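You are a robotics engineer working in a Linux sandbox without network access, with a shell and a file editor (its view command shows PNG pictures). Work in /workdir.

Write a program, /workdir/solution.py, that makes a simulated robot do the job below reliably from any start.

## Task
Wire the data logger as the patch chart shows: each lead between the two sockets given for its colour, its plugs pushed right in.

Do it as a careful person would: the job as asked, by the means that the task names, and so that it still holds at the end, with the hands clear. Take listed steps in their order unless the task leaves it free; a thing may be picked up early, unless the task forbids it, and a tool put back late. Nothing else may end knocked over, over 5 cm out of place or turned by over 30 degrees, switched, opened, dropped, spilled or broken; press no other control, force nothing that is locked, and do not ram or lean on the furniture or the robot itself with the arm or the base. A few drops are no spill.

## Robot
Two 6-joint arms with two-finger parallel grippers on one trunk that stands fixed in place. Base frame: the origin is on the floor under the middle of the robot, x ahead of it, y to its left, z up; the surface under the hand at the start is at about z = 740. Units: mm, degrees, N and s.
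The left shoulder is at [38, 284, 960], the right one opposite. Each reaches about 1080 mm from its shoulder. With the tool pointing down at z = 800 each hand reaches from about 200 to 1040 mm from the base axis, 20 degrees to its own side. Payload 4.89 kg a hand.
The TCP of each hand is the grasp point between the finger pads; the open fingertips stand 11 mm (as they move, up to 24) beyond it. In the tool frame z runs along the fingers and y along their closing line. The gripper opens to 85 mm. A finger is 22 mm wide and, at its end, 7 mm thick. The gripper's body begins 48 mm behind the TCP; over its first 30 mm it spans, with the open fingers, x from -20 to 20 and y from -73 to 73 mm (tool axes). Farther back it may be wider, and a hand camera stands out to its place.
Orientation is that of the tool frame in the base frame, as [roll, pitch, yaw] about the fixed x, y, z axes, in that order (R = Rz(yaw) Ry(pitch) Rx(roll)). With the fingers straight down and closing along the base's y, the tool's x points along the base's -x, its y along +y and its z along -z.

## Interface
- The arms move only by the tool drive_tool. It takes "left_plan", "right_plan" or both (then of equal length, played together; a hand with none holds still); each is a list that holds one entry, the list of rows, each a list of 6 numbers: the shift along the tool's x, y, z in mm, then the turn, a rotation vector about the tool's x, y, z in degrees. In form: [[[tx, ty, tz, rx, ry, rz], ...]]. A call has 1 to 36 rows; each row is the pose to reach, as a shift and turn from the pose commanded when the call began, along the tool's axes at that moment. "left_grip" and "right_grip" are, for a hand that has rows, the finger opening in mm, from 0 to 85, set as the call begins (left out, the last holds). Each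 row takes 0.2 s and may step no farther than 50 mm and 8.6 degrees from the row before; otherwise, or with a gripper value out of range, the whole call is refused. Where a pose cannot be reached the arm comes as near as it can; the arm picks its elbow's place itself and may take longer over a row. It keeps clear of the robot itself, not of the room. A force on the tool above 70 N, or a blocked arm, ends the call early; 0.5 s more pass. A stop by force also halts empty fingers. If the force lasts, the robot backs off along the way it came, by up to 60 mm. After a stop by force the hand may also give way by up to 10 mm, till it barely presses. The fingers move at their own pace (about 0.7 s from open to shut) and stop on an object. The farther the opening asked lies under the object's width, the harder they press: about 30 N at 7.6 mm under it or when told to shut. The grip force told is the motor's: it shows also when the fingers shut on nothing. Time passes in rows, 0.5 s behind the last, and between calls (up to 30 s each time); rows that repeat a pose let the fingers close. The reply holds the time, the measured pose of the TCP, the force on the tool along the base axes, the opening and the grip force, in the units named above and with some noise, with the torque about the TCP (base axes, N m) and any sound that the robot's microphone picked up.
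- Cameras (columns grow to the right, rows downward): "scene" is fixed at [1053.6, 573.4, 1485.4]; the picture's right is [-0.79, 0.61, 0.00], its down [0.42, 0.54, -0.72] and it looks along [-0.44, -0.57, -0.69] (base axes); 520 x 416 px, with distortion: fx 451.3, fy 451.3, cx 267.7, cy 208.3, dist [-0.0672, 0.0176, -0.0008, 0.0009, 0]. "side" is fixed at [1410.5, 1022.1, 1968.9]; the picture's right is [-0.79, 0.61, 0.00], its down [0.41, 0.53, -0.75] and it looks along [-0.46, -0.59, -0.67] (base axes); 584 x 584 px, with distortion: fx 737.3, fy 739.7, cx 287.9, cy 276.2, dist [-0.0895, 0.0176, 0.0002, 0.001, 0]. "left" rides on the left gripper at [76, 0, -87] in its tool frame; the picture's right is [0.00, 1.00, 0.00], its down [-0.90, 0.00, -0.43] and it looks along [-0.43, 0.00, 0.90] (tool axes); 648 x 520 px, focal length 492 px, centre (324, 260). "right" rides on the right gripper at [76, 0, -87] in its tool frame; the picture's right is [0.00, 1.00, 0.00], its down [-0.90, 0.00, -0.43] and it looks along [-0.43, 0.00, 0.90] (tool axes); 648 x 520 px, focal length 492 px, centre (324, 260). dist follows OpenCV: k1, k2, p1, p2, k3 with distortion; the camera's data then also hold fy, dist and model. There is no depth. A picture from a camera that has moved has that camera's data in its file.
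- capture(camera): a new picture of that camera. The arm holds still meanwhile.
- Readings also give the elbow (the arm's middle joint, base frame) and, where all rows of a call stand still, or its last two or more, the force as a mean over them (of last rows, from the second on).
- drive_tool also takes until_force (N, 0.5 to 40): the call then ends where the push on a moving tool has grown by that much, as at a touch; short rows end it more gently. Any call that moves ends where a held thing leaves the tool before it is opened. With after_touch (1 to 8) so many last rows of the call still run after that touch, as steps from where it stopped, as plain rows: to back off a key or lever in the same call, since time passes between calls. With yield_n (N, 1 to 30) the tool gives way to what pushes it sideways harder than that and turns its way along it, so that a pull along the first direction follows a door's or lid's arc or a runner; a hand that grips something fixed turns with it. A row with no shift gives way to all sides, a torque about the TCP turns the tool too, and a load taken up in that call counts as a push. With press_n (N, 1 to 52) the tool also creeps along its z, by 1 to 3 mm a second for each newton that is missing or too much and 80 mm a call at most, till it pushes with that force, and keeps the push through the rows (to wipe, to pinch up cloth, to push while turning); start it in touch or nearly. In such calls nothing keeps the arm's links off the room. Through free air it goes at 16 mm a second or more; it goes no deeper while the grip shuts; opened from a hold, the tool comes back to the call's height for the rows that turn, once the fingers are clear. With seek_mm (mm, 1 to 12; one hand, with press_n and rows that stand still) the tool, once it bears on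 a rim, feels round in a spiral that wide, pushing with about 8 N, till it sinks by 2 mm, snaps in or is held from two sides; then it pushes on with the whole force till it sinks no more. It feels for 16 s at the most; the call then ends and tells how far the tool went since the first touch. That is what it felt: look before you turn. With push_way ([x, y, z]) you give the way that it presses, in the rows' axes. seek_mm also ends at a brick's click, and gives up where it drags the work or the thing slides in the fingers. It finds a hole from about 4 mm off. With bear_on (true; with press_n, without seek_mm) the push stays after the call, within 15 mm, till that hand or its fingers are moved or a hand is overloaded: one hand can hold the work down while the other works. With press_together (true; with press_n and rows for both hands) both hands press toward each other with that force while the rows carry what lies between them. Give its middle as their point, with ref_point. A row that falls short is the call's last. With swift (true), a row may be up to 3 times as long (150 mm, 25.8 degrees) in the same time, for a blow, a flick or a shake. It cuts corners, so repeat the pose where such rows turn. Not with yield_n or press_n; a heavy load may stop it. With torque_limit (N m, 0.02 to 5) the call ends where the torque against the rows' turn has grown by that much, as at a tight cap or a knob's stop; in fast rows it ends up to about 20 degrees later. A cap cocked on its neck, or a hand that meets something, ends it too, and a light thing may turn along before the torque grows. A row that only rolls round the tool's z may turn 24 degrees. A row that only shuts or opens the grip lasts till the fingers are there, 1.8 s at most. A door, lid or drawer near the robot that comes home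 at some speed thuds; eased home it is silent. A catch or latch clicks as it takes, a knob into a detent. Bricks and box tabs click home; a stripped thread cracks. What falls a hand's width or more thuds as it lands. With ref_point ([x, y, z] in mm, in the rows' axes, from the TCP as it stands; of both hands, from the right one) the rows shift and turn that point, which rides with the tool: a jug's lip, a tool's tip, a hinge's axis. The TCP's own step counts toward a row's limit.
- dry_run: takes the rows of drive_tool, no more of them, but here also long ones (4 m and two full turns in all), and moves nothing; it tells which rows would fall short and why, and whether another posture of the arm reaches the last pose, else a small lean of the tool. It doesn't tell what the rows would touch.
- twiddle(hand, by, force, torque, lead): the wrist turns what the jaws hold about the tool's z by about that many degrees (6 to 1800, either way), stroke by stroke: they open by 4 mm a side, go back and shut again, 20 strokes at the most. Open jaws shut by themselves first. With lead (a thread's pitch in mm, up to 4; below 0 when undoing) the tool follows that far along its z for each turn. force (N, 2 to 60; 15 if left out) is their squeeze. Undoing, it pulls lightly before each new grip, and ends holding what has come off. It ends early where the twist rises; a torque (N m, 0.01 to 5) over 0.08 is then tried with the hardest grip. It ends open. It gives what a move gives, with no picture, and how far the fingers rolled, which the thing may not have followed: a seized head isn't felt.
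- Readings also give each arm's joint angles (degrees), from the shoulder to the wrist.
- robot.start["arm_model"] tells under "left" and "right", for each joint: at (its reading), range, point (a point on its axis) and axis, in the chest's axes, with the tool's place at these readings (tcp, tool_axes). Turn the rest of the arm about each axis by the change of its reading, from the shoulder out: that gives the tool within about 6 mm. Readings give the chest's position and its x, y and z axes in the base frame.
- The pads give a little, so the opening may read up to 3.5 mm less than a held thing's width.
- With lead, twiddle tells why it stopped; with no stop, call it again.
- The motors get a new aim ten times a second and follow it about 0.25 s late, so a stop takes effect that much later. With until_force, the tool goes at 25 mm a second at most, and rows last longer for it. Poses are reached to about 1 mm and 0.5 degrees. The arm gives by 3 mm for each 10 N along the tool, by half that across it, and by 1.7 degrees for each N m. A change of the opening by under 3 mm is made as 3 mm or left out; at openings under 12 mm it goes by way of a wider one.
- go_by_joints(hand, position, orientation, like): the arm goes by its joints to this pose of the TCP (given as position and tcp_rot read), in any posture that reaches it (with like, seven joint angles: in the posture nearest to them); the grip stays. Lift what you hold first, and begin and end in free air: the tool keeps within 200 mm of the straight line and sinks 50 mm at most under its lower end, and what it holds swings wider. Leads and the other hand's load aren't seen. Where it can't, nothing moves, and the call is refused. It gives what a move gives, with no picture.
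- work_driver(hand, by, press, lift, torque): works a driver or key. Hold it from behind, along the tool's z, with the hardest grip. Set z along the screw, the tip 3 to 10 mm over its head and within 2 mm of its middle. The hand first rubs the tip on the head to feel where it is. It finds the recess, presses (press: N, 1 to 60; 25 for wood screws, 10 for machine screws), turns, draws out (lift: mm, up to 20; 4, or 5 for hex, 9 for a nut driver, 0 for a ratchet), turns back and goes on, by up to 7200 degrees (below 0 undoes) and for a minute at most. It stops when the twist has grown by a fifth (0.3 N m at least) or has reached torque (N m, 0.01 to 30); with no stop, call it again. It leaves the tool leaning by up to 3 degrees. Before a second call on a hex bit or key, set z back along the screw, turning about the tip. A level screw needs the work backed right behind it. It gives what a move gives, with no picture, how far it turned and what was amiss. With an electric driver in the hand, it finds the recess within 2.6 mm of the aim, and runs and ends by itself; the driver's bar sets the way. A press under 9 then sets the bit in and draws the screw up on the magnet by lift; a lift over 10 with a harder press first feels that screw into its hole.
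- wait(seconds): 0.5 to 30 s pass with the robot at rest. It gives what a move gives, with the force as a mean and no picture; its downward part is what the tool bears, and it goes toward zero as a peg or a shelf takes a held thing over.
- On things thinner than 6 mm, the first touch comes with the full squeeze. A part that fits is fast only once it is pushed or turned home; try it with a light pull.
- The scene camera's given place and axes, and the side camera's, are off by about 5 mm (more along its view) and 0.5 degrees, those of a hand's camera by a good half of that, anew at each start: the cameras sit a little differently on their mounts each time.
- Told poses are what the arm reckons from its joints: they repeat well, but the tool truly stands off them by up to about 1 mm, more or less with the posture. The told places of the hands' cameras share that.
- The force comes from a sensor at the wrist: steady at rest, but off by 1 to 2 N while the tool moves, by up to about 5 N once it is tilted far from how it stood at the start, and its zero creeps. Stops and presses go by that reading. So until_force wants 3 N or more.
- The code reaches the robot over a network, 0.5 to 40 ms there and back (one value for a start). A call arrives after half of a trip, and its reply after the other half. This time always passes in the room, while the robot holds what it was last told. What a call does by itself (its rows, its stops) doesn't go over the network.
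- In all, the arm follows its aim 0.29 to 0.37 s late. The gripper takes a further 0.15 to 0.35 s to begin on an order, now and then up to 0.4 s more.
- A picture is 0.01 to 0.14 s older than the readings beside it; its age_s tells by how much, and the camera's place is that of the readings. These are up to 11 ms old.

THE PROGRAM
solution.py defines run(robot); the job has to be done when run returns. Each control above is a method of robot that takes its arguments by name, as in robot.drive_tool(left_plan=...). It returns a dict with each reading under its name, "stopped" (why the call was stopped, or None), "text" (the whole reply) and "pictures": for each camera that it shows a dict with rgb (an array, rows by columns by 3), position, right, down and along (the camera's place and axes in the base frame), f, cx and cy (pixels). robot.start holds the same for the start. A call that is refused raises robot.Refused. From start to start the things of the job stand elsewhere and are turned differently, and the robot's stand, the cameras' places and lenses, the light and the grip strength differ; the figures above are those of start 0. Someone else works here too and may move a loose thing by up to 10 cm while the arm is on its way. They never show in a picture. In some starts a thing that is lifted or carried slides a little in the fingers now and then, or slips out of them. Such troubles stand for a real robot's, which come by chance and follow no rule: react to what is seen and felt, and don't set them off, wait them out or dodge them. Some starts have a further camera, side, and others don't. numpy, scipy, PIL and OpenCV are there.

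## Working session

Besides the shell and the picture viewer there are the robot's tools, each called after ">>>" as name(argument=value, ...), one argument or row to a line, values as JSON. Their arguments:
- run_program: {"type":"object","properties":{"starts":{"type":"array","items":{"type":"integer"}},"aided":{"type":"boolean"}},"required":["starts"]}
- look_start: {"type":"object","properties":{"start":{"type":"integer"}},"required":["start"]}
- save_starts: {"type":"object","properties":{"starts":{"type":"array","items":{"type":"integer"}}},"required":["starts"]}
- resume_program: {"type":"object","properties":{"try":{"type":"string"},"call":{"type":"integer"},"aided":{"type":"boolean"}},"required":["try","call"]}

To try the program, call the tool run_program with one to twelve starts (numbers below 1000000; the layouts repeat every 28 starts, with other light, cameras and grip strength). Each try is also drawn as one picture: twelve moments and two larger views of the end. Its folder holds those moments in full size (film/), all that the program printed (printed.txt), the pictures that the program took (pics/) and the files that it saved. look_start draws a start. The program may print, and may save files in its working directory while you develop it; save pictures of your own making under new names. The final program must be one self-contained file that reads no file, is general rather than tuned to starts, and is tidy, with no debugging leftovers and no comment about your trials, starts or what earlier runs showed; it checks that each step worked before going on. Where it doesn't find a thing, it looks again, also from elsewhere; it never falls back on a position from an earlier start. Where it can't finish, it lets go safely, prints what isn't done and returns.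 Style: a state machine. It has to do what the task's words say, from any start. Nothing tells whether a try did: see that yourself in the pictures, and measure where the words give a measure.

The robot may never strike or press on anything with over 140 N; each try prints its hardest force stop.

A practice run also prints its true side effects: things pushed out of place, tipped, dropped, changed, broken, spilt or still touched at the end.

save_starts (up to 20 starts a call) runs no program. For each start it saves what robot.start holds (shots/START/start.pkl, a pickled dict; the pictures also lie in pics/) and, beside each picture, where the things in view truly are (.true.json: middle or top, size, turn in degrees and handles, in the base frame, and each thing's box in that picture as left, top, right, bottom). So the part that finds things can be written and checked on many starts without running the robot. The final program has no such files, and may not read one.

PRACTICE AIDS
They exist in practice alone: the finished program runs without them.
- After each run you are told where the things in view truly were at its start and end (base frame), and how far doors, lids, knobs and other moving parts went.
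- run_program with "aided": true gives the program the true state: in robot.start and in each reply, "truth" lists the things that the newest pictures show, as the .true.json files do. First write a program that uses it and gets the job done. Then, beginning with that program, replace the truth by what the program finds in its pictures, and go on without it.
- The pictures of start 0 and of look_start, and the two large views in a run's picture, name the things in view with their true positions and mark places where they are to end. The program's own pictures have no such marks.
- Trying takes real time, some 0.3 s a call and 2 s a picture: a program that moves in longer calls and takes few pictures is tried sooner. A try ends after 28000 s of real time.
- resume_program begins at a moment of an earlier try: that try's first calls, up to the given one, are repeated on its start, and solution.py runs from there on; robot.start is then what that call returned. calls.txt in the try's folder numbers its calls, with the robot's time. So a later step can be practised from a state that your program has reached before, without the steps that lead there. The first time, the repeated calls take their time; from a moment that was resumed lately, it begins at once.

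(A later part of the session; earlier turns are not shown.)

```bash
cd /workdir && (timeout 500 python dev/fake.py 2 60 2>&1 | tail -20) ; (timeout 500 python dev/fake.py 6 60 2>&1 | tail -20); python -m pyflakes solution.py 2>&1 | head
```

```text
find read sear sear sear 
#55 7~ green(19,63,2): stud rest l(-21,40,15,0,1.3)>(11,217,35) appr grip 14.0 lift shif put_ 
#74 7~ green(19,63,2): stud rest l(-12,50,15,0,1.3)>(11,217,35) appr grip 14.0 lift shif put_ 
#93 7~ green(19,63,2): stud rest l(-21,30,15,0,1.3)>(11,217,35) appr grip 14.0 lift shif put_ 
#112 1~ yellow(95,50,-14): stud rest l(-21,30,15,0,1.3)>(88,212,0) appr grip 14.0 lift shif put_ 
#131 1~ yellow(95,50,-14): stud rest l(-12,22,15,0,1.3)>(88,212,0) appr grip 14.0 lift shif put_ 
#150 1~ yellow(95,50,-14): stud rest l(16,20,20,0,1.3)>(88,212,0) appr grip 14.0 let_ 
#161 4~ yellow(145,62,-14): stud rest l(-21,30,0,0,1.3)>(138,212,0) appr grip 14.0 lift shif put_ 
#180 4~ yellow(145,62,-14):

find read sear sear sear sear sear sear sear sear sear
python3.13: No module named pyflakes
```

>>> run_program(
  starts=[2,3,4,5,6,8,9,10,11,12,17,20],
  aided=true,
)

```text
start 2: the program ran to its end; ended at 996 s after 520 calls; force stops 0; side effects: none; picture: runs/013_start2/film.png
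truly, at the start (base frame, mm): green lead middle [980.0, 99.0, 743.0]; green plug middle [1010.0, -18.0, 747.0], turned -178.0 degrees; green plug middle [958.0, -20.0, 747.0], turned -178.0 degrees; yellow lead middle [888.0, 88.0, 743.0]; yellow plug middle [884.0, -33.0, 747.0], turned 166.0 degrees; yellow plug middle [834.0, -20.0, 747.0], turned 166.0 degrees; blue lead middle [791.0, 137.0, 743.0]; blue plug middle [777.0, 17.0, 747.0], turned 161.0 degrees; blue plug middle [728.0, 34.0, 747.0], turned 161.0 degrees; red lead middle [620.0, 128.0, 743.0]; red plug middle [667.0, 16.0, 747.0], turned -170.0 degrees; red plug middle [616.0, 7.0, 747.0], turned -170.0 degrees; purple lead middle [556.0, 96.0, 743.0]; purple plug middle [580.0, -22.0, 747.0], turned 179.0 degrees; purple plug middle [528.0, -21.0, 747.0], turned 179.0 degrees; orange lead middle [387.0, 115.0, 743.0]
truly, at the end (base frame, mm): green lead middle [772.0, 14.0, 758.0]; green plug middle [894.0, -83.0, 772.0], turned -180.0 degrees; green plug middle [650.0, -83.0, 772.0], turned 180.0 degrees; yellow lead middle [857.0, 28.0, 755.0]; yellow plug middle [936.0, -83.0, 772.0], turned -180.0 degrees; yellow plug middle [776.0, -82.0, 772.0], turned 180.0 degrees; blue lead middle [774.0, 28.0, 757.0]; blue plug middle [852.0, -83.0, 772.0], turned -180.0 degrees; blue plug middle [692.0, -83.0, 772.0], turned 180.0 degrees; red lead middle [858.0, 13.0, 756.0]; red plug middle [978.0, -83.0, 772.0], turned -180.0 degrees; red plug middle [734.0, -83.0, 772.0], turned 180.0 degrees; purple lead middle [482.0, 34.0, 757.0]; purple plug middle [524.0, -83.0, 772.0], turned -180.0 degrees; purple plug middle [447.0, -83.0, 772.0], turned 180.0 degrees; orange lead middle [506.0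, 22.0, 757.0]
seated 14 picks 23 sim 996.4 real 1389

start 3: the program ran to its end; ended at 1201 s after 610 calls; force stops 0; side effects: none; picture: runs/013_start3/film.png
truly, at the start (base frame, mm): green lead middle [903.0, 96.0, 743.0]; green plug middle [976.0, -1.0, 747.0], turned -156.0 degrees; green plug middle [929.0, -23.0, 747.0], turned -156.0 degrees; yellow lead middle [850.0, 98.0, 744.0]; yellow plug middle [866.0, -24.0, 747.0], turned -178.0 degrees; yellow plug middle [816.0, -15.0, 747.0], turned 175.0 degrees; blue lead middle [766.0, 96.0, 743.0]; blue plug middle [769.0, -25.0, 747.0], turned 172.0 degrees; blue plug middle [719.0, -15.0, 747.0], turned 167.0 degrees; red lead middle [644.0, 96.0, 743.0]; red plug middle [667.0, -23.0, 747.0], turned -180.0 degrees; red plug middle [615.0, -23.0, 747.0], turned 180.0 degrees; purple lead middle [571.0, 93.0, 743.0]; purple plug middle [576.0, -29.0, 747.0], turned 168.0 degrees; purple plug middle [525.0, -18.0, 747.0], turned 168.0 degrees; orange lead middle [422.0, 124.0, 743.0]
truly, at the end (base frame, mm): green lead middle [772.0, 14.0, 758.0]; green plug middle [894.0, -83.0, 772.0], turned -180.0 degrees; green plug middle [650.0, -83.0, 772.0], turned 180.0 degrees; yellow lead middle [856.0, 28.0, 756.0]; yellow plug middle [936.0, -83.0, 772.0], turned -180.0 degrees; yellow plug middle [776.0, -83.0, 772.0], turned 180.0 degrees; blue lead middle [779.0, 27.0, 757.0]; blue plug middle [852.0, -83.0, 772.0], turned 180.0 degrees; blue plug middle [692.0, -83.0, 772.0], turned 180.0 degrees; red lead middle [858.0, 13.0, 756.0]; red plug middle [978.0, -83.0, 772.0], turned -180.0 degrees; red plug middle [734.0, -83.0, 772.0], turned 180.0 degrees; purple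 lead middle [484.0, 34.0, 757.0]; purple plug middle [524.0, -83.0, 772.0], turned -180.0 degrees; purple plug middle [447.0, -83.0, 772.0], turned 180.0 degrees; orange lead middle [506.0, 22.0, 756.0]
seated 14 picks 28 sim 1200.8 real 1606

start 4: the program ran to its end; ended at 1702 s after 875 calls; force stops 0; side effects: lg yellow lead a on the floor; lg yellow lead b on the floor; picture: runs/013_start4/film.png
truly, at the start (base frame, mm): green lead middle [1011.0, 26.0, 743.0]; green plug middle [1023.0, -94.0, 747.0], turned 173.0 degrees; green plug middle [971.0, -88.0, 747.0], turned 173.0 degrees; yellow lead middle [906.0, -2.0, 743.0]; yellow plug middle [926.0, -121.0, 747.0], turned 177.0 degrees; yellow plug middle [874.0, -119.0, 747.0], turned 177.0 degrees; blue lead middle [720.0, -3.0, 746.0]; blue plug middle [813.0, -55.0, 747.0], turned -145.0 degrees; blue plug middle [773.0, -130.0, 747.0], turned -155.0 degrees; red lead middle [711.0, -16.0, 744.0]; red plug middle [717.0, -144.0, 747.0], turned 178.0 degrees; red plug middle [671.0, -122.0, 747.0], turned 175.0 degrees; purple lead middle [592.0, 46.0, 743.0]; purple plug middle [630.0, -69.0, 747.0], turned -174.0 degrees; purple plug middle [578.0, -74.0, 747.0], turned -174.0 degrees; orange lead middle [518.0, 1.0, 743.0]
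truly, at the end (base frame, mm): green lead middle [824.0, -112.0, 774.0]; green plug middle [700.0, -183.0, 772.0], turned 180.0 degrees; green plug middle [944.0, -183.0, 772.0], turned 180.0 degrees; yellow lead middle [666.0, 158.0, 7.0]; yellow plug middle [604.0, 16.0, 7.0], turned -62.0 degrees; yellow plug middle [703.0, 321.0, 9.0], turned 146.0 degrees; blue lead middle [879.0, -126.0, 761.0]; blue plug middle [868.0, -96.0, 757.0], turned 153.0 degrees; blue plug middle [902.0, -183.0, 772.0], turned -180.0 degrees; red lead middle [911.0, -95.0, 755.0]; red plug middle [1028.0, -183.0, 772.0], turned -180.0 degrees; red plug middle [784.0, -183.0, 772.0], turned 180.0 degrees; purple lead middle [534.0, -66.0, 757.0]; purple plug middle [574.0, -183.0, 772.0], turned 180.0 degrees; purple plug middle [497.0, -183.0, 772.0], turned -180.0 degrees; orange lead middle [556.0, -78.0, 757.0]
Not done: socket 2 from the left lacks its yellow plug.
Not done: socket 5 from the left lacks its yellow plug.
Not done: socket 7 from the left lacks its blue plug.
seated 11 picks 29 sim 1702.4 real 2343

start 5: the program ran to its end; ended at 1168 s after 598 calls; force stops 0; side effects: none; picture: runs/013_start5/film.png
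truly, at the start (base frame, mm): green lead middle [1027.0, 151.0, 743.0]; green plug middle [1002.0, 33.0, 747.0], turned 156.0 degrees; green plug middle [955.0, 54.0, 747.0], turned 156.0 degrees; yellow lead middle [829.0, 171.0, 743.0]; yellow plug middle [888.0, 66.0, 747.0], turned -163.0 degrees; yellow plug middle [839.0, 51.0, 747.0], turned -163.0 degrees; blue lead middle [725.0, 90.0, 743.0]; blue plug middle [778.0, -19.0, 747.0], turned -167.0 degrees; blue plug middle [727.0, -31.0, 747.0], turned -167.0 degrees; red lead middle [650.0, 102.0, 743.0]; red plug middle [662.0, -19.0, 747.0], turned 173.0 degrees; red plug middle [610.0, -12.0, 747.0], turned 173.0 degrees; purple lead middle [524.0, 85.0, 743.0]; purple plug middle [565.0, -29.0, 747.0], turned -173.0 degrees; purple plug middle [514.0, -35.0, 747.0], turned -173.0 degrees; orange lead middle [423.0, 137.0, 743.0]
truly, at the end (base frame, mm): green lead middle [772.0, 14.0, 758.0]; green plug middle [894.0, -83.0, 772.0], turned -180.0 degrees; green plug middle [650.0, -83.0, 772.0], turned 180.0 degrees; yellow lead middle [858.0, 28.0, 755.0]; yellow plug middle [936.0, -83.0, 772.0], turned -180.0 degrees; yellow plug middle [776.0, -83.0, 772.0], turned 180.0 degrees; blue lead middle [770.0, 28.0, 757.0]; blue plug middle [852.0, -83.0, 772.0], turned 180.0 degrees; blue plug middle [692.0, -83.0, 772.0], turned 180.0 degrees; red lead middle [857.0, 13.0, 755.0]; red plug middle [978.0, -83.0, 772.0], turned -180.0 degrees; red plug middle [734.0, -83.0, 772.0], turned 180.0 degrees; purple lead middle [483.0, 34.0, 757.0]; purple plug middle [524.0, -83.0, 772.0], turned -180.0 degrees; purple plug middle [447.0, -83.0, 772.0], turned -180.0 degrees; orange lead middle [506.0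, 22.0, 757.0]
seated 14 picks 27 sim 1168.3 real 1602

start 6: the program ran to its end; ended at 1261 s after 645 calls; force stops 0; side effects: none; picture: runs/013_start6/film.png
truly, at the start (base frame, mm): green lead middle [1040.0, 184.0, 743.0]; green plug middle [1015.0, 66.0, 747.0], turned 156.0 degrees; green plug middle [967.0, 87.0, 747.0], turned 156.0 degrees; yellow lead middle [904.0, 176.0, 743.0]; yellow plug middle [890.0, 56.0, 747.0], turned 161.0 degrees; yellow plug middle [841.0, 73.0, 747.0], turned 161.0 degrees; blue lead middle [738.0, 136.0, 743.0]; blue plug middle [768.0, 19.0, 747.0], turned -178.0 degrees; blue plug middle [716.0, 17.0, 747.0], turned -178.0 degrees; red lead middle [616.0, 148.0, 743.0]; red plug middle [668.0, 37.0, 747.0], turned -167.0 degrees; red plug middle [618.0, 28.0, 747.0], turned -170.0 degrees; purple lead middle [573.0, 150.0, 746.0]; purple plug middle [573.0, 26.0, 747.0], turned 172.0 degrees; purple plug middle [523.0, 43.0, 747.0], turned 166.0 degrees; orange lead middle [504.0, 134.0, 744.0]
truly, at the end (base frame, mm): green lead middle [771.0, 63.0, 758.0]; green plug middle [894.0, -33.0, 772.0], turned -180.0 degrees; green plug middle [650.0, -33.0, 772.0], turned 180.0 degrees; yellow lead middle [856.0, 78.0, 755.0]; yellow plug middle [936.0, -33.0, 772.0], turned -180.0 degrees; yellow plug middle [776.0, -33.0, 772.0], turned 180.0 degrees; blue lead middle [770.0, 78.0, 757.0]; blue plug middle [852.0, -33.0, 772.0], turned -180.0 degrees; blue plug middle [692.0, -33.0, 772.0], turned 180.0 degrees; red lead middle [857.0, 63.0, 755.0]; red plug middle [978.0, -33.0, 772.0], turned -180.0 degrees; red plug middle [734.0, -33.0, 772.0], turned 180.0 degrees; purple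 lead middle [469.0, 72.0, 762.0]; purple plug middle [447.0, -33.0, 772.0], turned 180.0 degrees; purple plug middle [524.0, -33.0, 772.0], turned 138.0 degrees; orange lead middle [507.0, 72.0, 757.0]
seated 14 picks 27 sim 1261.3 real 1729

start 8: the program ran to its end; ended at 1061 s after 559 calls; force stops 0; side effects: none; picture: runs/013_start8/film.png
truly, at the start (base frame, mm): green lead middle [968.0, 252.0, 743.0]; green plug middle [1016.0, 141.0, 747.0], turned -169.0 degrees; green plug middle [965.0, 131.0, 747.0], turned -169.0 degrees; yellow lead middle [876.0, 217.0, 743.0]; yellow plug middle [903.0, 99.0, 747.0], turned -180.0 degrees; yellow plug middle [851.0, 99.0, 747.0], turned -180.0 degrees; blue lead middle [761.0, 211.0, 743.0]; blue plug middle [768.0, 90.0, 747.0], turned 170.0 degrees; blue plug middle [716.0, 99.0, 747.0], turned 170.0 degrees; red lead middle [669.0, 211.0, 743.0]; red plug middle [674.0, 90.0, 747.0], turned 170.0 degrees; red plug middle [623.0, 99.0, 747.0], turned 170.0 degrees; purple lead middle [533.0, 230.0, 743.0]; purple plug middle [576.0, 117.0, 747.0], turned -172.0 degrees; purple plug middle [524.0, 110.0, 747.0], turned -172.0 degrees; orange lead middle [464.0, 279.0, 743.0]
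truly, at the end (base frame, mm): green lead middle [772.0, 113.0, 758.0]; green plug middle [894.0, 17.0, 772.0], turned -180.0 degrees; green plug middle [650.0, 17.0, 772.0], turned 180.0 degrees; yellow lead middle [856.0, 128.0, 755.0]; yellow plug middle [936.0, 17.0, 772.0], turned -180.0 degrees; yellow plug middle [776.0, 17.0, 772.0], turned 180.0 degrees; blue lead middle [772.0, 128.0, 757.0]; blue plug middle [852.0, 17.0, 772.0], turned 180.0 degrees; blue plug middle [692.0, 17.0, 772.0], turned 180.0 degrees; red lead middle [857.0, 113.0, 755.0]; red plug middle [978.0, 17.0, 772.0], turned -180.0 degrees; red plug middle [734.0, 17.0, 772.0], turned 180.0 degrees; purple lead middle [486.0, 134.0, 757.0]; purple plug middle [524.0, 17.0, 772.0], turned 180.0 degrees; purple plug middle [447.0, 17.0, 772.0], turned -180.0 degrees; orange lead middle [506.0, 122.0, 757.0]
seated 14 picks 25 sim 1061.0 real 1456

start 9: the program ran to its end; ended at 1108 s after 583 calls; force stops 0; side effects: none; picture: runs/013_start9/film.png
truly, at the start (base frame, mm): green lead middle [962.0, 208.0, 741.0]; green plug middle [969.0, 87.0, 747.0], turned 171.0 degrees; green plug middle [918.0, 95.0, 747.0], turned 171.0 degrees; yellow lead middle [861.0, 85.0, 743.0]; yellow plug middle [897.0, -30.0, 747.0], turned -175.0 degrees; yellow plug middle [845.0, -35.0, 747.0], turned -175.0 degrees; blue lead middle [708.0, 91.0, 743.0]; blue plug middle [765.0, -16.0, 747.0], turned -164.0 degrees; blue plug middle [715.0, -29.0, 747.0], turned -164.0 degrees; red lead middle [658.0, 111.0, 744.0]; red plug middle [668.0, -13.0, 747.0], turned 176.0 degrees; red plug middle [619.0, 0.0, 747.0], turned 174.0 degrees; purple lead middle [554.0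, 105.0, 743.0]; purple plug middle [566.0, -15.0, 747.0], turned 173.0 degrees; purple plug middle [514.0, -9.0, 747.0], turned 173.0 degrees; orange lead middle [416.0, 147.0, 743.0]
truly, at the end (base frame, mm): green lead middle [772.0, 13.0, 758.0]; green plug middle [894.0, -83.0, 772.0], turned -180.0 degrees; green plug middle [650.0, -83.0, 772.0], turned 180.0 degrees; yellow lead middle [856.0, 28.0, 755.0]; yellow plug middle [936.0, -83.0, 772.0], turned 180.0 degrees; yellow plug middle [776.0, -83.0, 772.0], turned 180.0 degrees; blue lead middle [771.0, 28.0, 757.0]; blue plug middle [852.0, -83.0, 772.0], turned 180.0 degrees; blue plug middle [692.0, -83.0, 772.0], turned 180.0 degrees; red lead middle [857.0, 13.0, 756.0]; red plug middle [978.0, -83.0, 772.0], turned -180.0 degrees; red plug middle [734.0, -83.0, 772.0], turned 180.0 degrees; purple lead middle [484.0, 34.0, 757.0]; purple plug middle [524.0, -83.0, 772.0], turned 180.0 degrees; purple plug middle [447.0, -83.0, 772.0], turned 180.0 degrees; orange lead middle [506.0, 22.0, 757.0]
seated 14 picks 27 sim 1108.2 real 1489

start 10: the program ran to its end; ended at 1167 s after 602 calls; force stops 0; side effects: none; picture: runs/013_start10/film.png
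truly, at the start (base frame, mm): green lead middle [932.0, 135.0, 743.0]; green plug middle [972.0, 21.0, 747.0], turned -173.0 degrees; green plug middle [920.0, 15.0, 747.0], turned -173.0 degrees; yellow lead middle [866.0, 181.0, 743.0]; yellow plug middle [877.0, 60.0, 747.0], turned 173.0 degrees; yellow plug middle [826.0, 67.0, 747.0], turned 173.0 degrees; blue lead middle [710.0, 146.0, 743.0]; blue plug middle [768.0, 39.0, 747.0], turned -164.0 degrees; blue plug middle [718.0, 25.0, 747.0], turned -164.0 degrees; red lead middle [631.0, 160.0, 743.0]; red plug middle [673.0, 47.0, 747.0], turned -172.0 degrees; red plug middle [622.0, 40.0, 747.0], turned -172.0 degrees; purple lead middle [549.0, 168.0, 743.0]; purple plug middle [577.0, 51.0, 747.0], turned -179.0 degrees; purple plug middle [525.0, 50.0, 747.0], turned -179.0 degrees; orange lead middle [421.0, 173.0, 743.0]
truly, at the end (base frame, mm): green lead middle [777.0, 63.0, 759.0]; green plug middle [894.0, -33.0, 772.0], turned -180.0 degrees; green plug middle [650.0, -33.0, 772.0], turned 180.0 degrees; yellow lead middle [856.0, 78.0, 755.0]; yellow plug middle [936.0, -33.0, 772.0], turned -180.0 degrees; yellow plug middle [776.0, -33.0, 772.0], turned 180.0 degrees; blue lead middle [768.0, 78.0, 760.0]; blue plug middle [852.0, -33.0, 772.0], turned -30.0 degrees; blue plug middle [692.0, -33.0, 772.0], turned 180.0 degrees; red lead middle [857.0, 63.0, 756.0]; red plug middle [978.0, -33.0, 772.0], turned -180.0 degrees; red plug middle [734.0, -33.0, 772.0], turned 180.0 degrees; purple lead middle [483.0, 84.0, 757.0]; purple plug middle [524.0, -33.0, 772.0], turned 180.0 degrees; purple plug middle [447.0, -33.0, 772.0], turned -180.0 degrees; orange lead middle [506.0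, 72.0, 757.0]
seated 14 picks 28 sim 1167.3 real 1565

start 11: the program ran to its end; ended at 1508 s after 736 calls; force stops 0; side effects: none; picture: runs/013_start11/film.png
truly, at the start (base frame, mm): green lead middle [909.0, 118.0, 743.0]; green plug middle [991.0, 29.0, 747.0], turned -150.0 degrees; green plug middle [946.0, 2.0, 747.0], turned -150.0 degrees; yellow lead middle [824.0, 152.0, 744.0]; yellow plug middle [883.0, 33.0, 747.0], turned -163.0 degrees; yellow plug middle [830.0, 46.0, 747.0], turned -156.0 degrees; blue lead middle [761.0, 141.0, 744.0]; blue plug middle [790.0, 25.0, 747.0], turned -176.0 degrees; blue plug middle [739.0, 22.0, 747.0], turned -178.0 degrees; red lead middle [617.0, 113.0, 744.0]; red plug middle [684.0, 11.0, 747.0], turned -158.0 degrees; red plug middle [634.0, -7.0, 747.0], turned -161.0 degrees; purple lead middle [551.0, 99.0, 744.0]; purple plug middle [578.0, -14.0, 747.0], turned -177.0 degrees; purple plug middle [526.0, -24.0, 747.0], turned -180.0 degrees; orange lead middle [413.0, 110.0, 743.0]
truly, at the end (base frame, mm): green lead middle [749.0, -21.0, 772.0]; green plug middle [894.0, -83.0, 772.0], turned -179.0 degrees; green plug middle [650.0, -83.0, 772.0], turned -180.0 degrees; yellow lead middle [840.0, 26.0, 757.0]; yellow plug middle [936.0, -82.0, 772.0], turned -180.0 degrees; yellow plug middle [776.0, -83.0, 772.0], turned 180.0 degrees; blue lead middle [730.0, -21.0, 770.0]; blue plug middle [852.0, -83.0, 772.0], turned -180.0 degrees; blue plug middle [692.0, -83.0, 772.0], turned 180.0 degrees; red lead middle [818.0, -25.0, 767.0]; red plug middle [978.0, -82.0, 772.0], turned -179.0 degrees; red plug middle [734.0, -83.0, 772.0], turned -179.0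 degrees; purple lead middle [600.0, -18.0, 778.0]; purple plug middle [652.0, 1.0, 760.0], turned 115.0 degrees; purple plug middle [447.0, -83.0, 772.0], turned 176.0 degrees; orange lead middle [506.0, 22.0, 757.0]
Not done: socket 11 from the left lacks its purple plug.
seated 13 picks 31 sim 1508.5 real 2311

start 12: the program ran to its end; ended at 1097 s after 585 calls; force stops 0; side effects: none; picture: runs/013_start12/film.png
truly, at the start (base frame, mm): green lead middle [1006.0, 154.0, 743.0]; green plug middle [1008.0, 32.0, 747.0], turned 168.0 degrees; green plug middle [957.0, 43.0, 747.0], turned 168.0 degrees; yellow lead middle [905.0, 154.0, 743.0]; yellow plug middle [909.0, 33.0, 747.0], turned 170.0 degrees; yellow plug middle [858.0, 43.0, 747.0], turned 170.0 degrees; blue lead middle [751.0, 168.0, 743.0]; blue plug middle [805.0, 59.0, 747.0], turned -166.0 degrees; blue plug middle [754.0, 47.0, 747.0], turned -166.0 degrees; red lead middle [672.0, 157.0, 743.0]; red plug middle [693.0, 38.0, 747.0], turned 177.0 degrees; red plug middle [641.0, 40.0, 747.0], turned 177.0 degrees; purple lead middle [523.0, 178.0, 743.0]; purple plug middle [555.0, 61.0, 747.0], turned -177.0 degrees; purple plug middle [503.0, 59.0, 747.0], turned -177.0 degrees; orange lead middle [451.0, 179.0, 743.0]
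truly, at the end (base frame, mm): green lead middle [776.0, 63.0, 757.0]; green plug middle [894.0, -32.0, 772.0], turned -180.0 degrees; green plug middle [650.0, -33.0, 772.0], turned 180.0 degrees; yellow lead middle [837.0, 68.0, 758.0]; yellow plug middle [936.0, -33.0, 772.0], turned -180.0 degrees; yellow plug middle [776.0, -33.0, 772.0], turned -180.0 degrees; blue lead middle [772.0, 78.0, 757.0]; blue plug middle [852.0, -33.0, 772.0], turned 180.0 degrees; blue plug middle [692.0, -33.0, 772.0], turned 180.0 degrees; red lead middle [858.0, 63.0, 756.0]; red plug middle [978.0, -33.0, 772.0], turned -180.0 degrees; red plug middle [734.0, -33.0, 772.0], turned 180.0 degrees; purple lead middle [484.0, 84.0, 757.0]; purple plug middle [524.0, -33.0, 772.0], turned -180.0 degrees; purple plug middle [447.0, -33.0, 772.0], turned -180.0 degrees; orange lead middle [506.0, 72.0, 757.0]
seated 14 picks 27 sim 1096.6 real 1539

start 17: the program ran to its end; ended at 1196 s after 631 calls; force stops 0; side effects: none; picture: runs/013_start17/film.png
truly, at the start (base frame, mm): green lead middle [955.0, 166.0, 743.0]; green plug middle [972.0, 47.0, 747.0], turned 176.0 degrees; green plug middle [920.0, 50.0, 747.0], turned 176.0 degrees; yellow lead middle [838.0, 121.0, 743.0]; yellow plug middle [871.0, 4.0, 747.0], turned -176.0 degrees; yellow plug middle [820.0, 1.0, 747.0], turned -176.0 degrees; blue lead middle [749.0, 85.0, 743.0]; blue plug middle [780.0, -32.0, 747.0], turned -177.0 degrees; blue plug middle [729.0, -34.0, 747.0], turned -177.0 degrees; red lead middle [637.0, 86.0, 743.0]; red plug middle [664.0, -32.0, 747.0], turned -180.0 degrees; red plug middle [612.0, -32.0, 747.0], turned -180.0 degrees; purple lead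 middle [640.0, 182.0, 743.0]; purple plug middle [643.0, 59.0, 747.0], turned 169.0 degrees; purple plug middle [592.0, 72.0, 747.0], turned 175.0 degrees; orange lead middle [494.0, 126.0, 743.0]
truly, at the end (base frame, mm): green lead middle [772.0, 13.0, 758.0]; green plug middle [894.0, -83.0, 772.0], turned -180.0 degrees; green plug middle [650.0, -83.0, 772.0], turned 180.0 degrees; yellow lead middle [853.0, 27.0, 755.0]; yellow plug middle [936.0, -83.0, 772.0], turned -180.0 degrees; yellow plug middle [776.0, -83.0, 772.0], turned 180.0 degrees; blue lead middle [772.0, 28.0, 757.0]; blue plug middle [852.0, -83.0, 772.0], turned -180.0 degrees; blue plug middle [692.0, -83.0, 772.0], turned 180.0 degrees; red lead middle [857.0, 13.0, 755.0]; red plug middle [978.0, -83.0, 772.0], turned -180.0 degrees; red plug middle [734.0, -83.0, 772.0], turned 180.0 degrees; purple lead middle [474.0, 33.0, 757.0]; purple plug middle [524.0, -82.0, 772.0], turned -180.0 degrees; purple plug middle [447.0, -83.0, 772.0], turned -180.0 degrees; orange lead middle [506.0, 22.0, 756.0]
seated 14 picks 28 sim 1195.6 real 1641

start 20: the program ran to its end; ended at 2394 s after 1171 calls; force stops 0; side effects: none; picture: runs/013_start20/film.png
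truly, at the start (base frame, mm): green lead middle [935.0, 105.0, 741.0]; green plug middle [966.0, -12.0, 747.0], turned -178.0 degrees; green plug middle [914.0, -14.0, 747.0], turned -177.0 degrees; yellow lead middle [927.0, -14.0, 743.0]; yellow plug middle [952.0, -132.0, 747.0], turned 180.0 degrees; yellow plug middle [900.0, -132.0, 747.0], turned 180.0 degrees; blue lead middle [779.0, 40.0, 743.0]; blue plug middle [819.0, -72.0, 747.0], turned -170.0 degrees; blue plug middle [768.0, -82.0, 747.0], turned -175.0 degrees; red lead middle [702.0, -2.0, 743.0]; red plug middle [731.0, -120.0, 747.0], turned -172.0 degrees; red plug middle [678.0, -122.0, 747.0], turned 179.0 degrees; purple lead middle [598.0, 24.0, 743.0]; purple plug middle [619.0, -95.0, 747.0], turned 178.0 degrees; purple plug middle [567.0, -93.0, 747.0], turned 178.0 degrees; orange lead middle [462.0, -6.0, 743.0]
truly, at the end (base frame, mm): green lead middle [829.0, -91.0, 765.0]; green plug middle [700.0, -183.0, 772.0], turned 180.0 degrees; green plug middle [944.0, -183.0, 772.0], turned -179.0 degrees; yellow lead middle [883.0, -88.0, 774.0]; yellow plug middle [986.0, -183.0, 772.0], turned -180.0 degrees; yellow plug middle [826.0, -183.0, 772.0], turned 180.0 degrees; blue lead middle [834.0, -104.0, 783.0]; blue plug middle [902.0, -183.0, 772.0], turned 180.0 degrees; blue plug middle [742.0, -183.0, 772.0], turned 0.0 degrees; red lead middle [888.0, -95.0, 754.0]; red plug middle [1028.0, -183.0, 772.0], turned -180.0 degrees; red plug middle [784.0, -183.0, 772.0], turned 180.0 degrees; purple lead middle [533.0, -66.0, 757.0]; purple plug middle [574.0, -183.0, 772.0], turned 180.0 degrees; purple plug middle [497.0, -183.0, 772.0], turned 180.0 degrees; orange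 lead middle [555.0, -78.0, 757.0]
seated 14 picks 57 sim 2393.7 real 3778
```

```bash
cd /workdir; for s in 4 11; do echo "=== $s"; cat runs/013_start$s/trace.txt; done; grep -E "leant|hardest|thud|out of reach|left the tool" runs/013_*/log.txt runs/013_*/printed.txt | cut -c1-260 | head -50
```

```text
=== 4
find read sear sear 
#17 2~ green(5,89,-6): stud 
#19 2~ green(5,89,-6): stud 
#21 2~ green(5,89,-6): stud 
#23 7~ green(57,95,-7): stud rest l(-21,50,30,0,1.3)>(36,217,35) appr grip 14.0 lift shif put_ 
#42 2~ green(11,162,2): stud rest l(-12,40,30,14,1.3)>(172,213,15) appr grip 15.2 lift shif put_ 
#61 1~ yellow(102,61,-3): stud rest l(-21,50,15,0,1.3)>(243,235,35) appr grip 14.0 lift shif put_ 
#80 1~ yellow(154,63,-3): stud sear 
#84 1~ yellow(145,112,13): stud rest l(-21,30,0,0,1.3)>(384,230,0) appr grip 14.0 lift shif put_ sear sear sear 
#139 3~ blue(212,129,35): stud rest l(-21,30,0,0,1.3)>(141,213,15) appr grip 14.0 lift shif put_ 
#158 6~ blue(253,53,25): stud rest l(-21,30,0,0,1.3)>(361,212,0) appr grip 14.0 lift shif put_ 
#177 0 red(349,178,1): stud rest l(23,20,180,0,1.3)>(350,70,0) appr grip 6.5 lift shif put_ 
#198 6~ blue(400,133,-56): stud sear 
#204 6~ blue(402,132,-53): stud rest l(16,20,-20,0,1.3)>(438,231,-15) appr grip 6.5 lift shif put_ 
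#222 0 red(366,170,0): stud rest l(-80,20,0,0,0.2)>(366,70,0) appr grip 2.0 lift shif put_ 
#239 10~ purple(436,89,-9): stud rest l(-12,30,45,14,5.0)>(559,231,15) appr grip 0.0 let_ 
#250 10~ purple(435,89,-8): stud rest l(-130,8,0,0,0.2)>(424,230,0) appr grip 2.5 lift shif put_ 
#267 0 red(364,71,2): stud l(-21,22,0,0,1.3) appr grip 14.0 lift carr aim ente push chec 6.7 rese push chec -0.3 
#313 5 red(414,93,-12): stud 
#317 5 red(311,69,-72): stud 
#319 3~ blue(137,41,-41): stud rest l(-21,30,30,14,1.3)>(152,212,0) appr grip 14.5 lift shif put_ 
#338 5 red(311,68,-72): stud l(-21,22,0,0,1.3) appr grip 14.0 lift carr aim ente push chec -0.8 sear sear sear 
#397 3~ blue(149,146,-6): stud rest l(-21,30,0,0,1.3)>(242,213,-15) appr grip 14.0 lift shif put_ sear 
#420 2 green(50,235,40): stud l(-21,30,0,0,1.3) appr grip 14.0 lift carr aim ente push chec -0.2 
#441 7 green(187,197,-18): stud l(-21,30,15,0,5.0) appr grip 14.5 lift carr aim ente push chec -0.1 
#462 3 blue(96,239,102): stud sear 
#470 3 blue(268,32,64): stud l(-21,30,-30,0,5.0) appr grip 14.0 lift carr take put_ 
#487 3 blue(286,40,20): stud l(-21,30,0,0,1.3) appr grip 14.0 lift carr aim ente push chec -0.4 
#508 6 blue(326,61,-14): stud sear 
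#512 6 blue(159,93,142): stud sear 
#516 6 blue(158,90,149): stud sear 
#520 6 blue(160,95,141): stud sear 
#530 6 blue(161,97,141): stud sear 
#534 6 blue(160,93,141): stud sear 
#538 6 blue(158,90,149): stud sear 
#542 6 blue(161,96,140): stud rest l(-50,8,0,0,0.2)>(294,229,-65) appr grip 13.5 
#554 6 blue(158,99,138): stud 
#560 8~ orange(484,66,-0): stud rest l(-21,30,0,0,5.0)>(564,230,0) appr grip 14.0 lift shif put_ 
#579 9 grey(663,51,-29): stud l(-21,30,0,0,1.3) appr grip 14.0 lift carr aim ente push chec -0.1 
#600 13 grey(711,77,-32): stud l(-21,30,0,0,1.3) appr grip 14.0 lift carr aim ente push chec -0.2 
#621 12 orange(560,188,28): stud rest l(16,8,0,0,1.3)>(597,160,0) appr grip 6.5 lift shif put_ 
#639 8 orange(526,215,28): stud l(-21,30,0,0,1.3) appr grip 14.0 lift carr aim ente push chec 0.0 
#661 12 orange(598,161,12): stud l(-21,40,0,0,5.0) appr grip 14.0 lift carr aim ente push chec -0.1 
#683 11 purple(461,213,5): stud l(-21,30,0,0,1.3) appr grip 14.0 lift carr aim ente push chec -0.6 
#704 10 purple(420,222,0): stud l(-21,30,-30,0,1.3) appr grip 14.5 lift carr aim ente push chec -0.4 sear sear sear 
#763 6 blue(152,89,113): stud sear sear 
#779 6 blue(149,86,120): stud sear 
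#783 6 blue(147,84,123): stud rest l(-12,15,-155,14,1.3)>(216,231,-15) appr grip 19.5 let_ 
#794 6 blue(149,92,113): stud sear sear sear 
#832 6 blue(156,96,122): stud sear 
#842 6 blue(181,78,-50): stud sear 
#846 6 blue(154,91,130): stud sear 
#850 6 blue(153,89,137): stud sear 
#854 6 blue(155,92,129): stud sear 
#864 6 blue(182,79,-53): stud insp fini
=== 11
find read sear sear 
#17 2~ green(-15,112,31): stud rest l(-21,30,0,0,1.3)>(-17,217,35) appr grip 14.1 lift shif put_ 
#36 7~ green(30,86,30): stud rest l(-21,30,0,0,1.3)>(43,213,15) appr grip 14.1 lift shif put_ 
#55 1~ yellow(93,116,20): stud rest l(-21,30,0,0,1.3)>(104,212,0) appr grip 14.1 lift shif put_ 
#74 4~ yellow(148,131,15): stud rest l(-12,30,0,0,1.3)>(156,212,0) appr grip 14.1 lift shif put_ 
#93 3~ blue(187,123,-2): stud rest l(-21,30,0,0,1.3)>(210,212,0) appr grip 14.1 lift shif put_ 
#112 6~ blue(236,186,3): stud rest l(-12,30,0,0,5.0)>(254,212,0) appr grip 14.1 lift shif put_ sear 
#133 0 red(292,95,22): stud l(-21,30,0,0,1.3) appr grip 14.1 lift carr aim ente push chec -0.2 
#154 5 red(342,76,19): stud rest l(-21,30,0,0,1.3)>(317,212,0) appr grip 14.1 lift shif put_ 
#173 5 red(299,126,-75): stud l(-25,30,0,0,5.0) appr grip 14.1 lift carr aim ente push chec -0.3 
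#196 4 yellow(165,240,19): stud l(-21,30,0,0,1.3) appr grip 14.1 lift carr aim ente push chec 0.2 
#218 1 yellow(110,234,23): stud l(-21,22,0,0,1.3) appr grip 14.1 lift carr aim ente push chec -0.0 
#239 11~ purple(343,120,-57): stud rest l(-21,30,0,0,1.3)>(391,217,-35) appr grip 14.1 lift shif put_ 
#258 7 green(43,212,15): stud 
#260 3~ blue(121,174,171): stud rest l(-60,8,0,0,0.2)>(122,212,0) appr grip 3.2 lift put_ 
#274 3~ blue(123,141,1): stud rest l(-70,20,0,0,0.2)>(123,230,0) appr grip 2.9 lift put_ 
#288 3~ blue(122,142,2): stud sear sear 
#294 3~ blue(122,142,2): stud rest l(-80,8,0,0,0.2)>(123,230,0) appr grip 2.9 lift put_ 
#308 7 green(42,213,15): stud l(-21,30,0,0,1.3) appr grip 14.1 lift carr aim ente push chec -0.5 
#331 2 green(-45,204,26): stud 
#333 2 green(54,190,87): stud l(-21,30,-30,0,1.3) appr grip 14.4 lift carr aim ente push chec -0.2 
#354 6 blue(249,190,-27): stud l(-21,30,0,0,1.3) appr grip 14.1 lift carr aim ente push chec -0.1 
#376 3 blue(123,140,1): stud rest l(-90,30,0,0,0.2)>(137,230,0) appr grip 2.9 lift put_ sear 
#392 3 blue(162,141,38): stud sear 
#396 3 blue(163,142,39): stud rest l(-60,8,0,0,0.2)>(182,212,0) appr grip 3.2 lift put_ 
#410 3 blue(166,132,32): stud l(-25,30,0,0,5.0) appr grip 14.1 lift put_ 
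#424 3 blue(171,149,46): stud 
#426 10~ purple(222,90,-26): stud 
#428 3 blue(171,149,44): stud rest l(-50,8,0,0,0.2)>(192,212,0) appr grip 2.9 lift shif put_ 
#445 3 blue(176,214,27): stud l(-21,30,0,0,1.3) appr grip 14.1 lift carr aim ente push chec -0.2 
#467 8~ orange(508,86,15): stud rest l(-21,30,0,0,1.3)>(508,213,15) appr grip 14.1 lift shif put_ 
#486 12~ orange(558,72,15): stud rest l(-12,30,15,0,1.3)>(600,213,-15) appr grip 14.1 lift shif put_ 
#505 9 grey(645,92,6): stud l(-21,30,0,0,1.3) appr grip 14.1 lift carr aim ente push chec -0.1 
#528 13 grey(699,86,6): stud l(-21,30,0,0,1.3) appr grip 14.1 lift carr aim ente push chec -0.3 
#550 8 orange(478,205,25): stud l(-21,30,0,0,1.3) appr grip 14.1 lift carr aim ente push chec -0.2 
#572 12 orange(600,212,-15): stud l(-21,30,0,0,1.3) appr grip 14.1 lift carr aim ente push chec -0.0 
#595 11 purple(311,184,-70): stud l(-21,30,0,0,1.3) appr grip 14.1 lift carr take put_ 
#614 11 purple(321,224,-41): stud l(-21,30,0,0,1.3) appr grip 14.1 lift carr aim ente push chec -0.3 sear sear sear 
#665 10 purple(326,76,-62): stud sear sear sear sear sear insp fini
runs/013_start20/log.txt:   #565 t1150.7 l rows20 {'until_force': 14.0} [971.6, -87.1, 800.6] f [0.8, 0.9, 0.8] w 0.0 31.2 stopped in row 2 (left hand): the held thing left the tool
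runs/013_start20/log.txt:   #780 t1582.7 l rows5 {'until_force': 14.0} [905.9, -98.5, 799.7] f [0.2, 0.5, 0.3] w 3.5 38.8 stopped in row 5 (left hand): the held thing left the tool
runs/013_start20/log.txt:   #1053 t2126.7 l rows6 {'until_force': 14.0} [879.5, 79.7, 798.7] f [0.9, -0.9, 0.0] w 14.0 38.5 left hand out of reach, approached as far as the arm can: row 1 (row 1: joint 3 at its end (1 is at the shoulder); short by 9.0 mm and 0
runs/013_start20/log.txt:   #1080 t2183.6 l rows6 {'until_force': 14.0} [845.8, -120.1, 766.4] f [0.6, 0.9, 1.8] w 5.5 35.6 left hand out of reach, approached as far as the arm can: row 3 (row 3: joint 3 at its end (1 is at the shoulder); short by 10.0 mm and 
runs/013_start20/log.txt:   #1081 t2184.5 l rows6 {'until_force': 14.0} [846.0, -121.5, 768.3] f [0.6, 0.9, 0.3] w 5.5 36.0 left hand out of reach, approached as far as the arm can: row 1 (row 1: joint 3 at its end (1 is at the shoulder); short by 6.0 mm and 0
runs/013_start20/log.txt:   #1095 t2223.4 l rows28  [275.1, 309.5, 1247.7] f [1.2, 0.0, 0.6] w 85.2 0.1 heard: thud
runs/013_start4/log.txt:   #100 t190.7 l rows4 {'left_grip': 21.0} [644.2, 68.7, 770.0] f [0.54, -0.01, 0.53] w 20.8 0.1 heard: thud, thud
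runs/013_start4/log.txt:   #195 t373.2 l rows20 {'left_grip': 85.0} [676.0, -136.0, 862.4] f [-0.2, -0.7, -0.1] w 84.8 0.1 left hand out of reach, approached as far as the arm can: row 6 (row 6: joint 3 at its end (1 is at the shoulder); short by 4.0 mm and 7.
runs/013_start5/log.txt:   #228 t424.2 l rows5 {'until_force': 14.0} [917.7, 130.7, 766.3] f [0.2, -0.1, 0.1] w 3.2 37.9 left hand out of reach, approached as far as the arm can: row 1 (row 1: joint 3 at its end (1 is at the shoulder); short by 8.0 mm and 0.0 
runs/013_start6/log.txt:   #164 t316.4 l rows20 {'left_grip': 30.0} [828.7, 170.0, 893.0] f [1.4, 0.1, -1.1] w 30.0 0.1 left hand out of reach, approached as far as the arm can: row 13 (row 13: joint 3 at its end (1 is at the shoulder); short by 2.0 mm and 3.0
runs/013_start6/log.txt:   #165 t317.3 l rows16 {'left_grip': 30.0} [827.3, 171.2, 890.7] f [-0.2, 0.0, 0.4] w 30.0 0.1 left hand out of reach, approached as far as the arm can: row 1 (row 1: joint 3 at its end (1 is at the shoulder); short by 1.0 mm and 3.0 d
runs/013_start6/log.txt:   #167 t318.6 l rows14  [823.6, 172.5, 885.0] f [0.4, -0.7, -0.1] w 30.0 0.1 left hand out of reach, approached as far as the arm can: row 2 (row 2: joint 3 at its end (1 is at the shoulder); short by 5.0 mm and 7.0 degrees)
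runs/013_start6/log.txt:   #178 t343.4 l rows20 {'left_grip': 85.0} [855.7, 145.6, 855.0] f [1.9, 1.8, 0.1] w 85.3 0.0 left hand out of reach, approached as far as the arm can: row 2 (row 2: joint 3 at its end (1 is at the shoulder); short by 3.0 mm and 5.0 de
runs/013_start6/log.txt:   #179 t344.3 l rows18 {'left_grip': 85.0} [855.5, 146.5, 855.3] f [1.7, 1.6, 0.3] w 85.3 0.1 left hand out of reach, approached as far as the arm can: row 1 (row 1: joint 3 at its end (1 is at the shoulder); short by 3.0 mm and 6.0 de
runs/013_start6/log.txt:   #180 t345.2 l rows18 {'left_grip': 85.0} [854.3, 148.1, 855.3] f [1.1, 1.5, 0.3] w 85.3 0.1 left hand out of reach, approached as far as the arm can: row 1 (row 1: joint 3 at its end (1 is at the shoulder); short by 3.0 mm and 6.0 de
runs/013_start6/log.txt:   #181 t346.1 l rows18 {'left_grip': 85.0} [852.9, 149.1, 855.2] f [1.9, 0.4, 0.2] w 85.3 0.0 left hand out of reach, approached as far as the arm can: row 1 (row 1: joint 3 at its end (1 is at the shoulder); short by 2.0 mm and 6.0 de
runs/013_start6/log.txt:   #182 t347.1 l rows18 {'left_grip': 85.0} [852.3, 150.4, 855.6] f [1.5, 0.9, -0.6] w 85.3 0.0 left hand out of reach, approached as far as the arm can: row 1 (row 1: joint 3 at its end (1 is at the shoulder); short by 2.0 mm and 6.0 d
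runs/013_start6/log.txt:   #183 t348.0 l rows19 {'left_grip': 85.0} [851.1, 150.7, 855.2] f [2.7, 1.0, -0.1] w 85.3 0.1 left hand out of reach, approached as far as the arm can: row 1 (row 1: joint 3 at its end (1 is at the shoulder); short by 3.0 mm and 5.0 d
runs/013_start6/log.txt:   #184 t348.9 l rows18 {'left_grip': 85.0} [849.7, 152.3, 855.1] f [2.0, 1.8, -0.3] w 85.3 0.1 left hand out of reach, approached as far as the arm can: row 1 (row 1: joint 3 at its end (1 is at the shoulder); short by 3.0 mm and 6.0 d
runs/013_start6/log.txt:   #185 t349.8 l rows18 {'left_grip': 85.0} [848.9, 153.4, 855.3] f [1.5, 0.2, -0.4] w 85.3 0.1 left hand out of reach, approached as far as the arm can: row 1 (row 1: joint 3 at its end (1 is at the shoulder); short by 3.0 mm and 6.0 d
runs/013_start6/log.txt:   #186 t350.7 l rows18 {'left_grip': 85.0} [848.2, 154.6, 856.0] f [2.1, 0.9, -0.3] w 85.3 0.0 left hand out of reach, approached as far as the arm can: row 1 (row 1: joint 3 at its end (1 is at the shoulder); short by 3.0 mm and 6.0 d
runs/013_start6/log.txt:   #187 t351.6 l rows18 {'left_grip': 85.0} [847.1, 155.0, 856.3] f [2.4, 1.0, -0.1] w 85.3 0.2 left hand out of reach, approached as far as the arm can: row 1 (row 1: joint 3 at its end (1 is at the shoulder); short by 3.0 mm and 6.0 d
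runs/013_start6/log.txt:   #188 t352.4 l rows18 {'left_grip': 85.0} [845.8, 156.3, 856.5] f [2.0, 0.9, 0.2] w 85.3 0.0 left hand out of reach, approached as far as the arm can: row 1 (row 1: joint 3 at its end (1 is at the shoulder); short by 3.0 mm and 5.0 de
runs/013_start6/log.txt:   #189 t353.3 l rows18 {'left_grip': 85.0} [844.9, 157.5, 856.1] f [2.1, 1.4, -0.1] w 85.3 0.2 left hand out of reach, approached as far as the arm can: row 1 (row 1: joint 3 at its end (1 is at the shoulder); short by 3.0 mm and 6.0 d
runs/013_start6/log.txt:   #190 t354.2 l rows18 {'left_grip': 85.0} [843.3, 158.1, 856.0] f [1.8, 1.8, 0.7] w 85.3 0.1 left hand out of reach, approached as far as the arm can: row 1 (row 1: joint 3 at its end (1 is at the shoulder); short by 3.0 mm and 6.0 de
runs/013_start6/log.txt:   #191 t355.1 l rows18 {'left_grip': 85.0} [842.7, 159.0, 855.9] f [1.4, 1.1, 0.4] w 85.3 0.1 left hand out of reach, approached as far as the arm can: row 1 (row 1: joint 3 at its end (1 is at the shoulder); short by 3.0 mm and 6.0 de
runs/013_start6/log.txt:   #192 t356.0 l rows18 {'left_grip': 85.0} [841.9, 160.7, 856.1] f [2.2, 0.6, -0.6] w 85.3 0.1 left hand out of reach, approached as far as the arm can: row 1 (row 1: joint 3 at its end (1 is at the shoulder); short by 3.0 mm and 5.0 d
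runs/013_start6/log.txt:   #193 t356.9 l rows19 {'left_grip': 85.0} [840.3, 161.9, 856.3] f [2.0, 0.7, 0.4] w 85.3 0.0 left hand out of reach, approached as far as the arm can: row 1 (row 1: joint 3 at its end (1 is at the shoulder); short by 3.0 mm and 5.0 de
runs/013_start6/log.txt:   #194 t357.9 l rows18 {'left_grip': 85.0} [838.9, 162.7, 857.0] f [2.2, 1.0, 0.9] w 85.3 0.1 left hand out of reach, approached as far as the arm can: row 1 (row 1: joint 3 at its end (1 is at the shoulder); short by 3.0 mm and 5.0 de
runs/013_start6/log.txt:   #195 t358.8 l rows18 {'left_grip': 85.0} [837.8, 164.2, 856.6] f [1.7, 0.6, -0.3] w 85.3 0.0 left hand out of reach, approached as far as the arm can: row 1 (row 1: joint 3 at its end (1 is at the shoulder); short by 3.0 mm and 5.0 d
runs/013_start6/log.txt:   #196 t359.7 l rows18 {'left_grip': 85.0} [837.0, 165.9, 857.0] f [1.8, 0.8, 0.5] w 85.3 0.0 left hand out of reach, approached as far as the arm can: row 1 (row 1: joint 3 at its end (1 is at the shoulder); short by 3.0 mm and 5.0 de
runs/013_start6/log.txt:   #197 t360.6 l rows18 {'left_grip': 85.0} [835.5, 166.0, 856.6] f [1.9, 0.6, 0.1] w 85.3 0.1 left hand out of reach, approached as far as the arm can: row 1 (row 1: joint 3 at its end (1 is at the shoulder); short by 3.0 mm and 5.0 de
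runs/013_start6/log.txt:   #198 t361.4 l rows18 {'left_grip': 85.0} [834.8, 167.6, 856.5] f [1.9, 0.8, -0.2] w 85.3 0.0 left hand out of reach, approached as far as the arm can: row 1 (row 1: joint 3 at its end (1 is at the shoulder); short by 3.0 mm and 5.0 d
runs/013_start6/log.txt:   #199 t362.3 l rows18 {'left_grip': 85.0} [833.7, 168.7, 857.5] f [1.7, 1.3, 0.1] w 85.3 0.0 left hand out of reach, approached as far as the arm can: row 1 (row 1: joint 3 at its end (1 is at the shoulder); short by 3.0 mm and 5.0 de
runs/013_start6/log.txt:   #200 t363.2 l rows18 {'left_grip': 85.0} [832.9, 169.8, 857.7] f [0.6, 1.2, 0.9] w 85.3 0.1 left hand out of reach, approached as far as the arm can: row 1 (row 1: joint 3 at its end (1 is at the shoulder); short by 3.0 mm and 5.0 de
runs/013_start6/log.txt:   #201 t364.1 l rows18 {'left_grip': 85.0} [831.7, 170.8, 857.8] f [1.4, 0.2, -0.1] w 85.3 0.2 left hand out of reach, approached as far as the arm can: row 1 (row 1: joint 3 at its end (1 is at the shoulder); short by 3.0 mm and 5.0 d
runs/013_start6/log.txt:   #202 t365.0 l rows18 {'left_grip': 85.0} [831.2, 171.9, 857.7] f [1.5, 0.8, -0.1] w 85.3 0.0 left hand out of reach, approached as far as the arm can: row 1 (row 1: joint 3 at its end (1 is at the shoulder); short by 3.0 mm and 5.0 d
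runs/013_start6/log.txt:   #203 t365.9 l rows18 {'left_grip': 85.0} [830.4, 173.2, 857.5] f [0.8, -0.1, 0.4] w 85.3 0.2 left hand out of reach, approached as far as the arm can: row 1 (row 1: joint 3 at its end (1 is at the shoulder); short by 3.0 mm and 5.0 d
runs/013_start6/log.txt:   #204 t366.8 l rows18 {'left_grip': 85.0} [828.0, 174.6, 858.3] f [2.2, 0.2, 0.3] w 85.3 0.0 left hand out of reach, approached as far as the arm can: row 1 (row 1: joint 3 at its end (1 is at the shoulder); short by 3.0 mm and 4.0 de
runs/013_start6/log.txt:   #205 t367.8 l rows18 {'left_grip': 85.0} [826.7, 177.2, 858.5] f [1.1, 0.5, 0.0] w 85.3 0.0 left hand out of reach, approached as far as the arm can: row 1 (row 1: joint 3 at its end (1 is at the shoulder); short by 3.0 mm and 4.0 de
runs/013_start6/log.txt:   #206 t368.6 l rows18 {'left_grip': 85.0} [825.6, 179.0, 859.0] f [0.8, 0.2, 0.1] w 85.3 0.0 left hand out of reach, approached as far as the arm can: row 1 (row 1: joint 3 at its end (1 is at the shoulder); short by 3.0 mm and 3.0 de
runs/013_start6/log.txt:   #207 t369.6 l rows18 {'left_grip': 85.0} [824.2, 180.6, 859.8] f [1.0, -0.2, 0.1] w 85.3 0.0 left hand out of reach, approached as far as the arm can: row 1 (row 1: joint 3 at its end (1 is at the shoulder); short by 3.0 mm and 4.0 d
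runs/013_start6/log.txt:   #208 t370.6 l rows18 {'left_grip': 85.0} [822.9, 182.1, 859.9] f [1.5, 0.9, 0.8] w 85.3 0.1 left hand out of reach, approached as far as the arm can: row 1 (row 1: joint 3 at its end (1 is at the shoulder); short by 3.0 mm and 3.0 de
runs/013_start6/log.txt:   #209 t371.5 l rows18 {'left_grip': 85.0} [821.9, 184.0, 859.7] f [0.3, 0.6, -0.3] w 85.3 0.0 left hand out of reach, approached as far as the arm can: row 1 (row 1: joint 3 at its end (1 is at the shoulder); short by 3.0 mm and 4.0 d
runs/013_start6/log.txt:   #210 t372.4 l rows18 {'left_grip': 85.0} [820.9, 185.9, 861.1] f [0.8, 0.0, -0.1] w 85.3 0.1 left hand out of reach, approached as far as the arm can: row 1 (row 1: joint 3 at its end (1 is at the shoulder); short by 3.0 mm and 3.0 d
runs/013_start6/log.txt:   #211 t373.4 l rows18 {'left_grip': 85.0} [820.9, 186.6, 861.7] f [0.1, 0.0, -0.2] w 85.3 0.1 left hand out of reach, approached as far as the arm can: row 1 (row 1: joint 3 at its end (1 is at the shoulder); short by 3.0 mm and 4.0 d
runs/013_start6/log.txt:   #212 t374.5 l rows18 {'left_grip': 85.0} [820.2, 189.7, 862.4] f [-0.2, -1.4, 0.6] w 85.3 0.0 left hand out of reach, approached as far as the arm can: row 2 (row 2: joint 3 at its end (1 is at the shoulder); short by 5.0 mm and 7.0 
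runs/013_start6/log.txt:   #213 t375.6 l rows18 {'left_grip': 85.0} [820.8, 193.4, 864.6] f [-1.0, -0.6, 0.2] w 85.3 0.0 left hand out of reach, approached as far as the arm can: row 2 (row 2: joint 3 at its end (1 is at the shoulder); short by 3.0 mm and 3.0 
```

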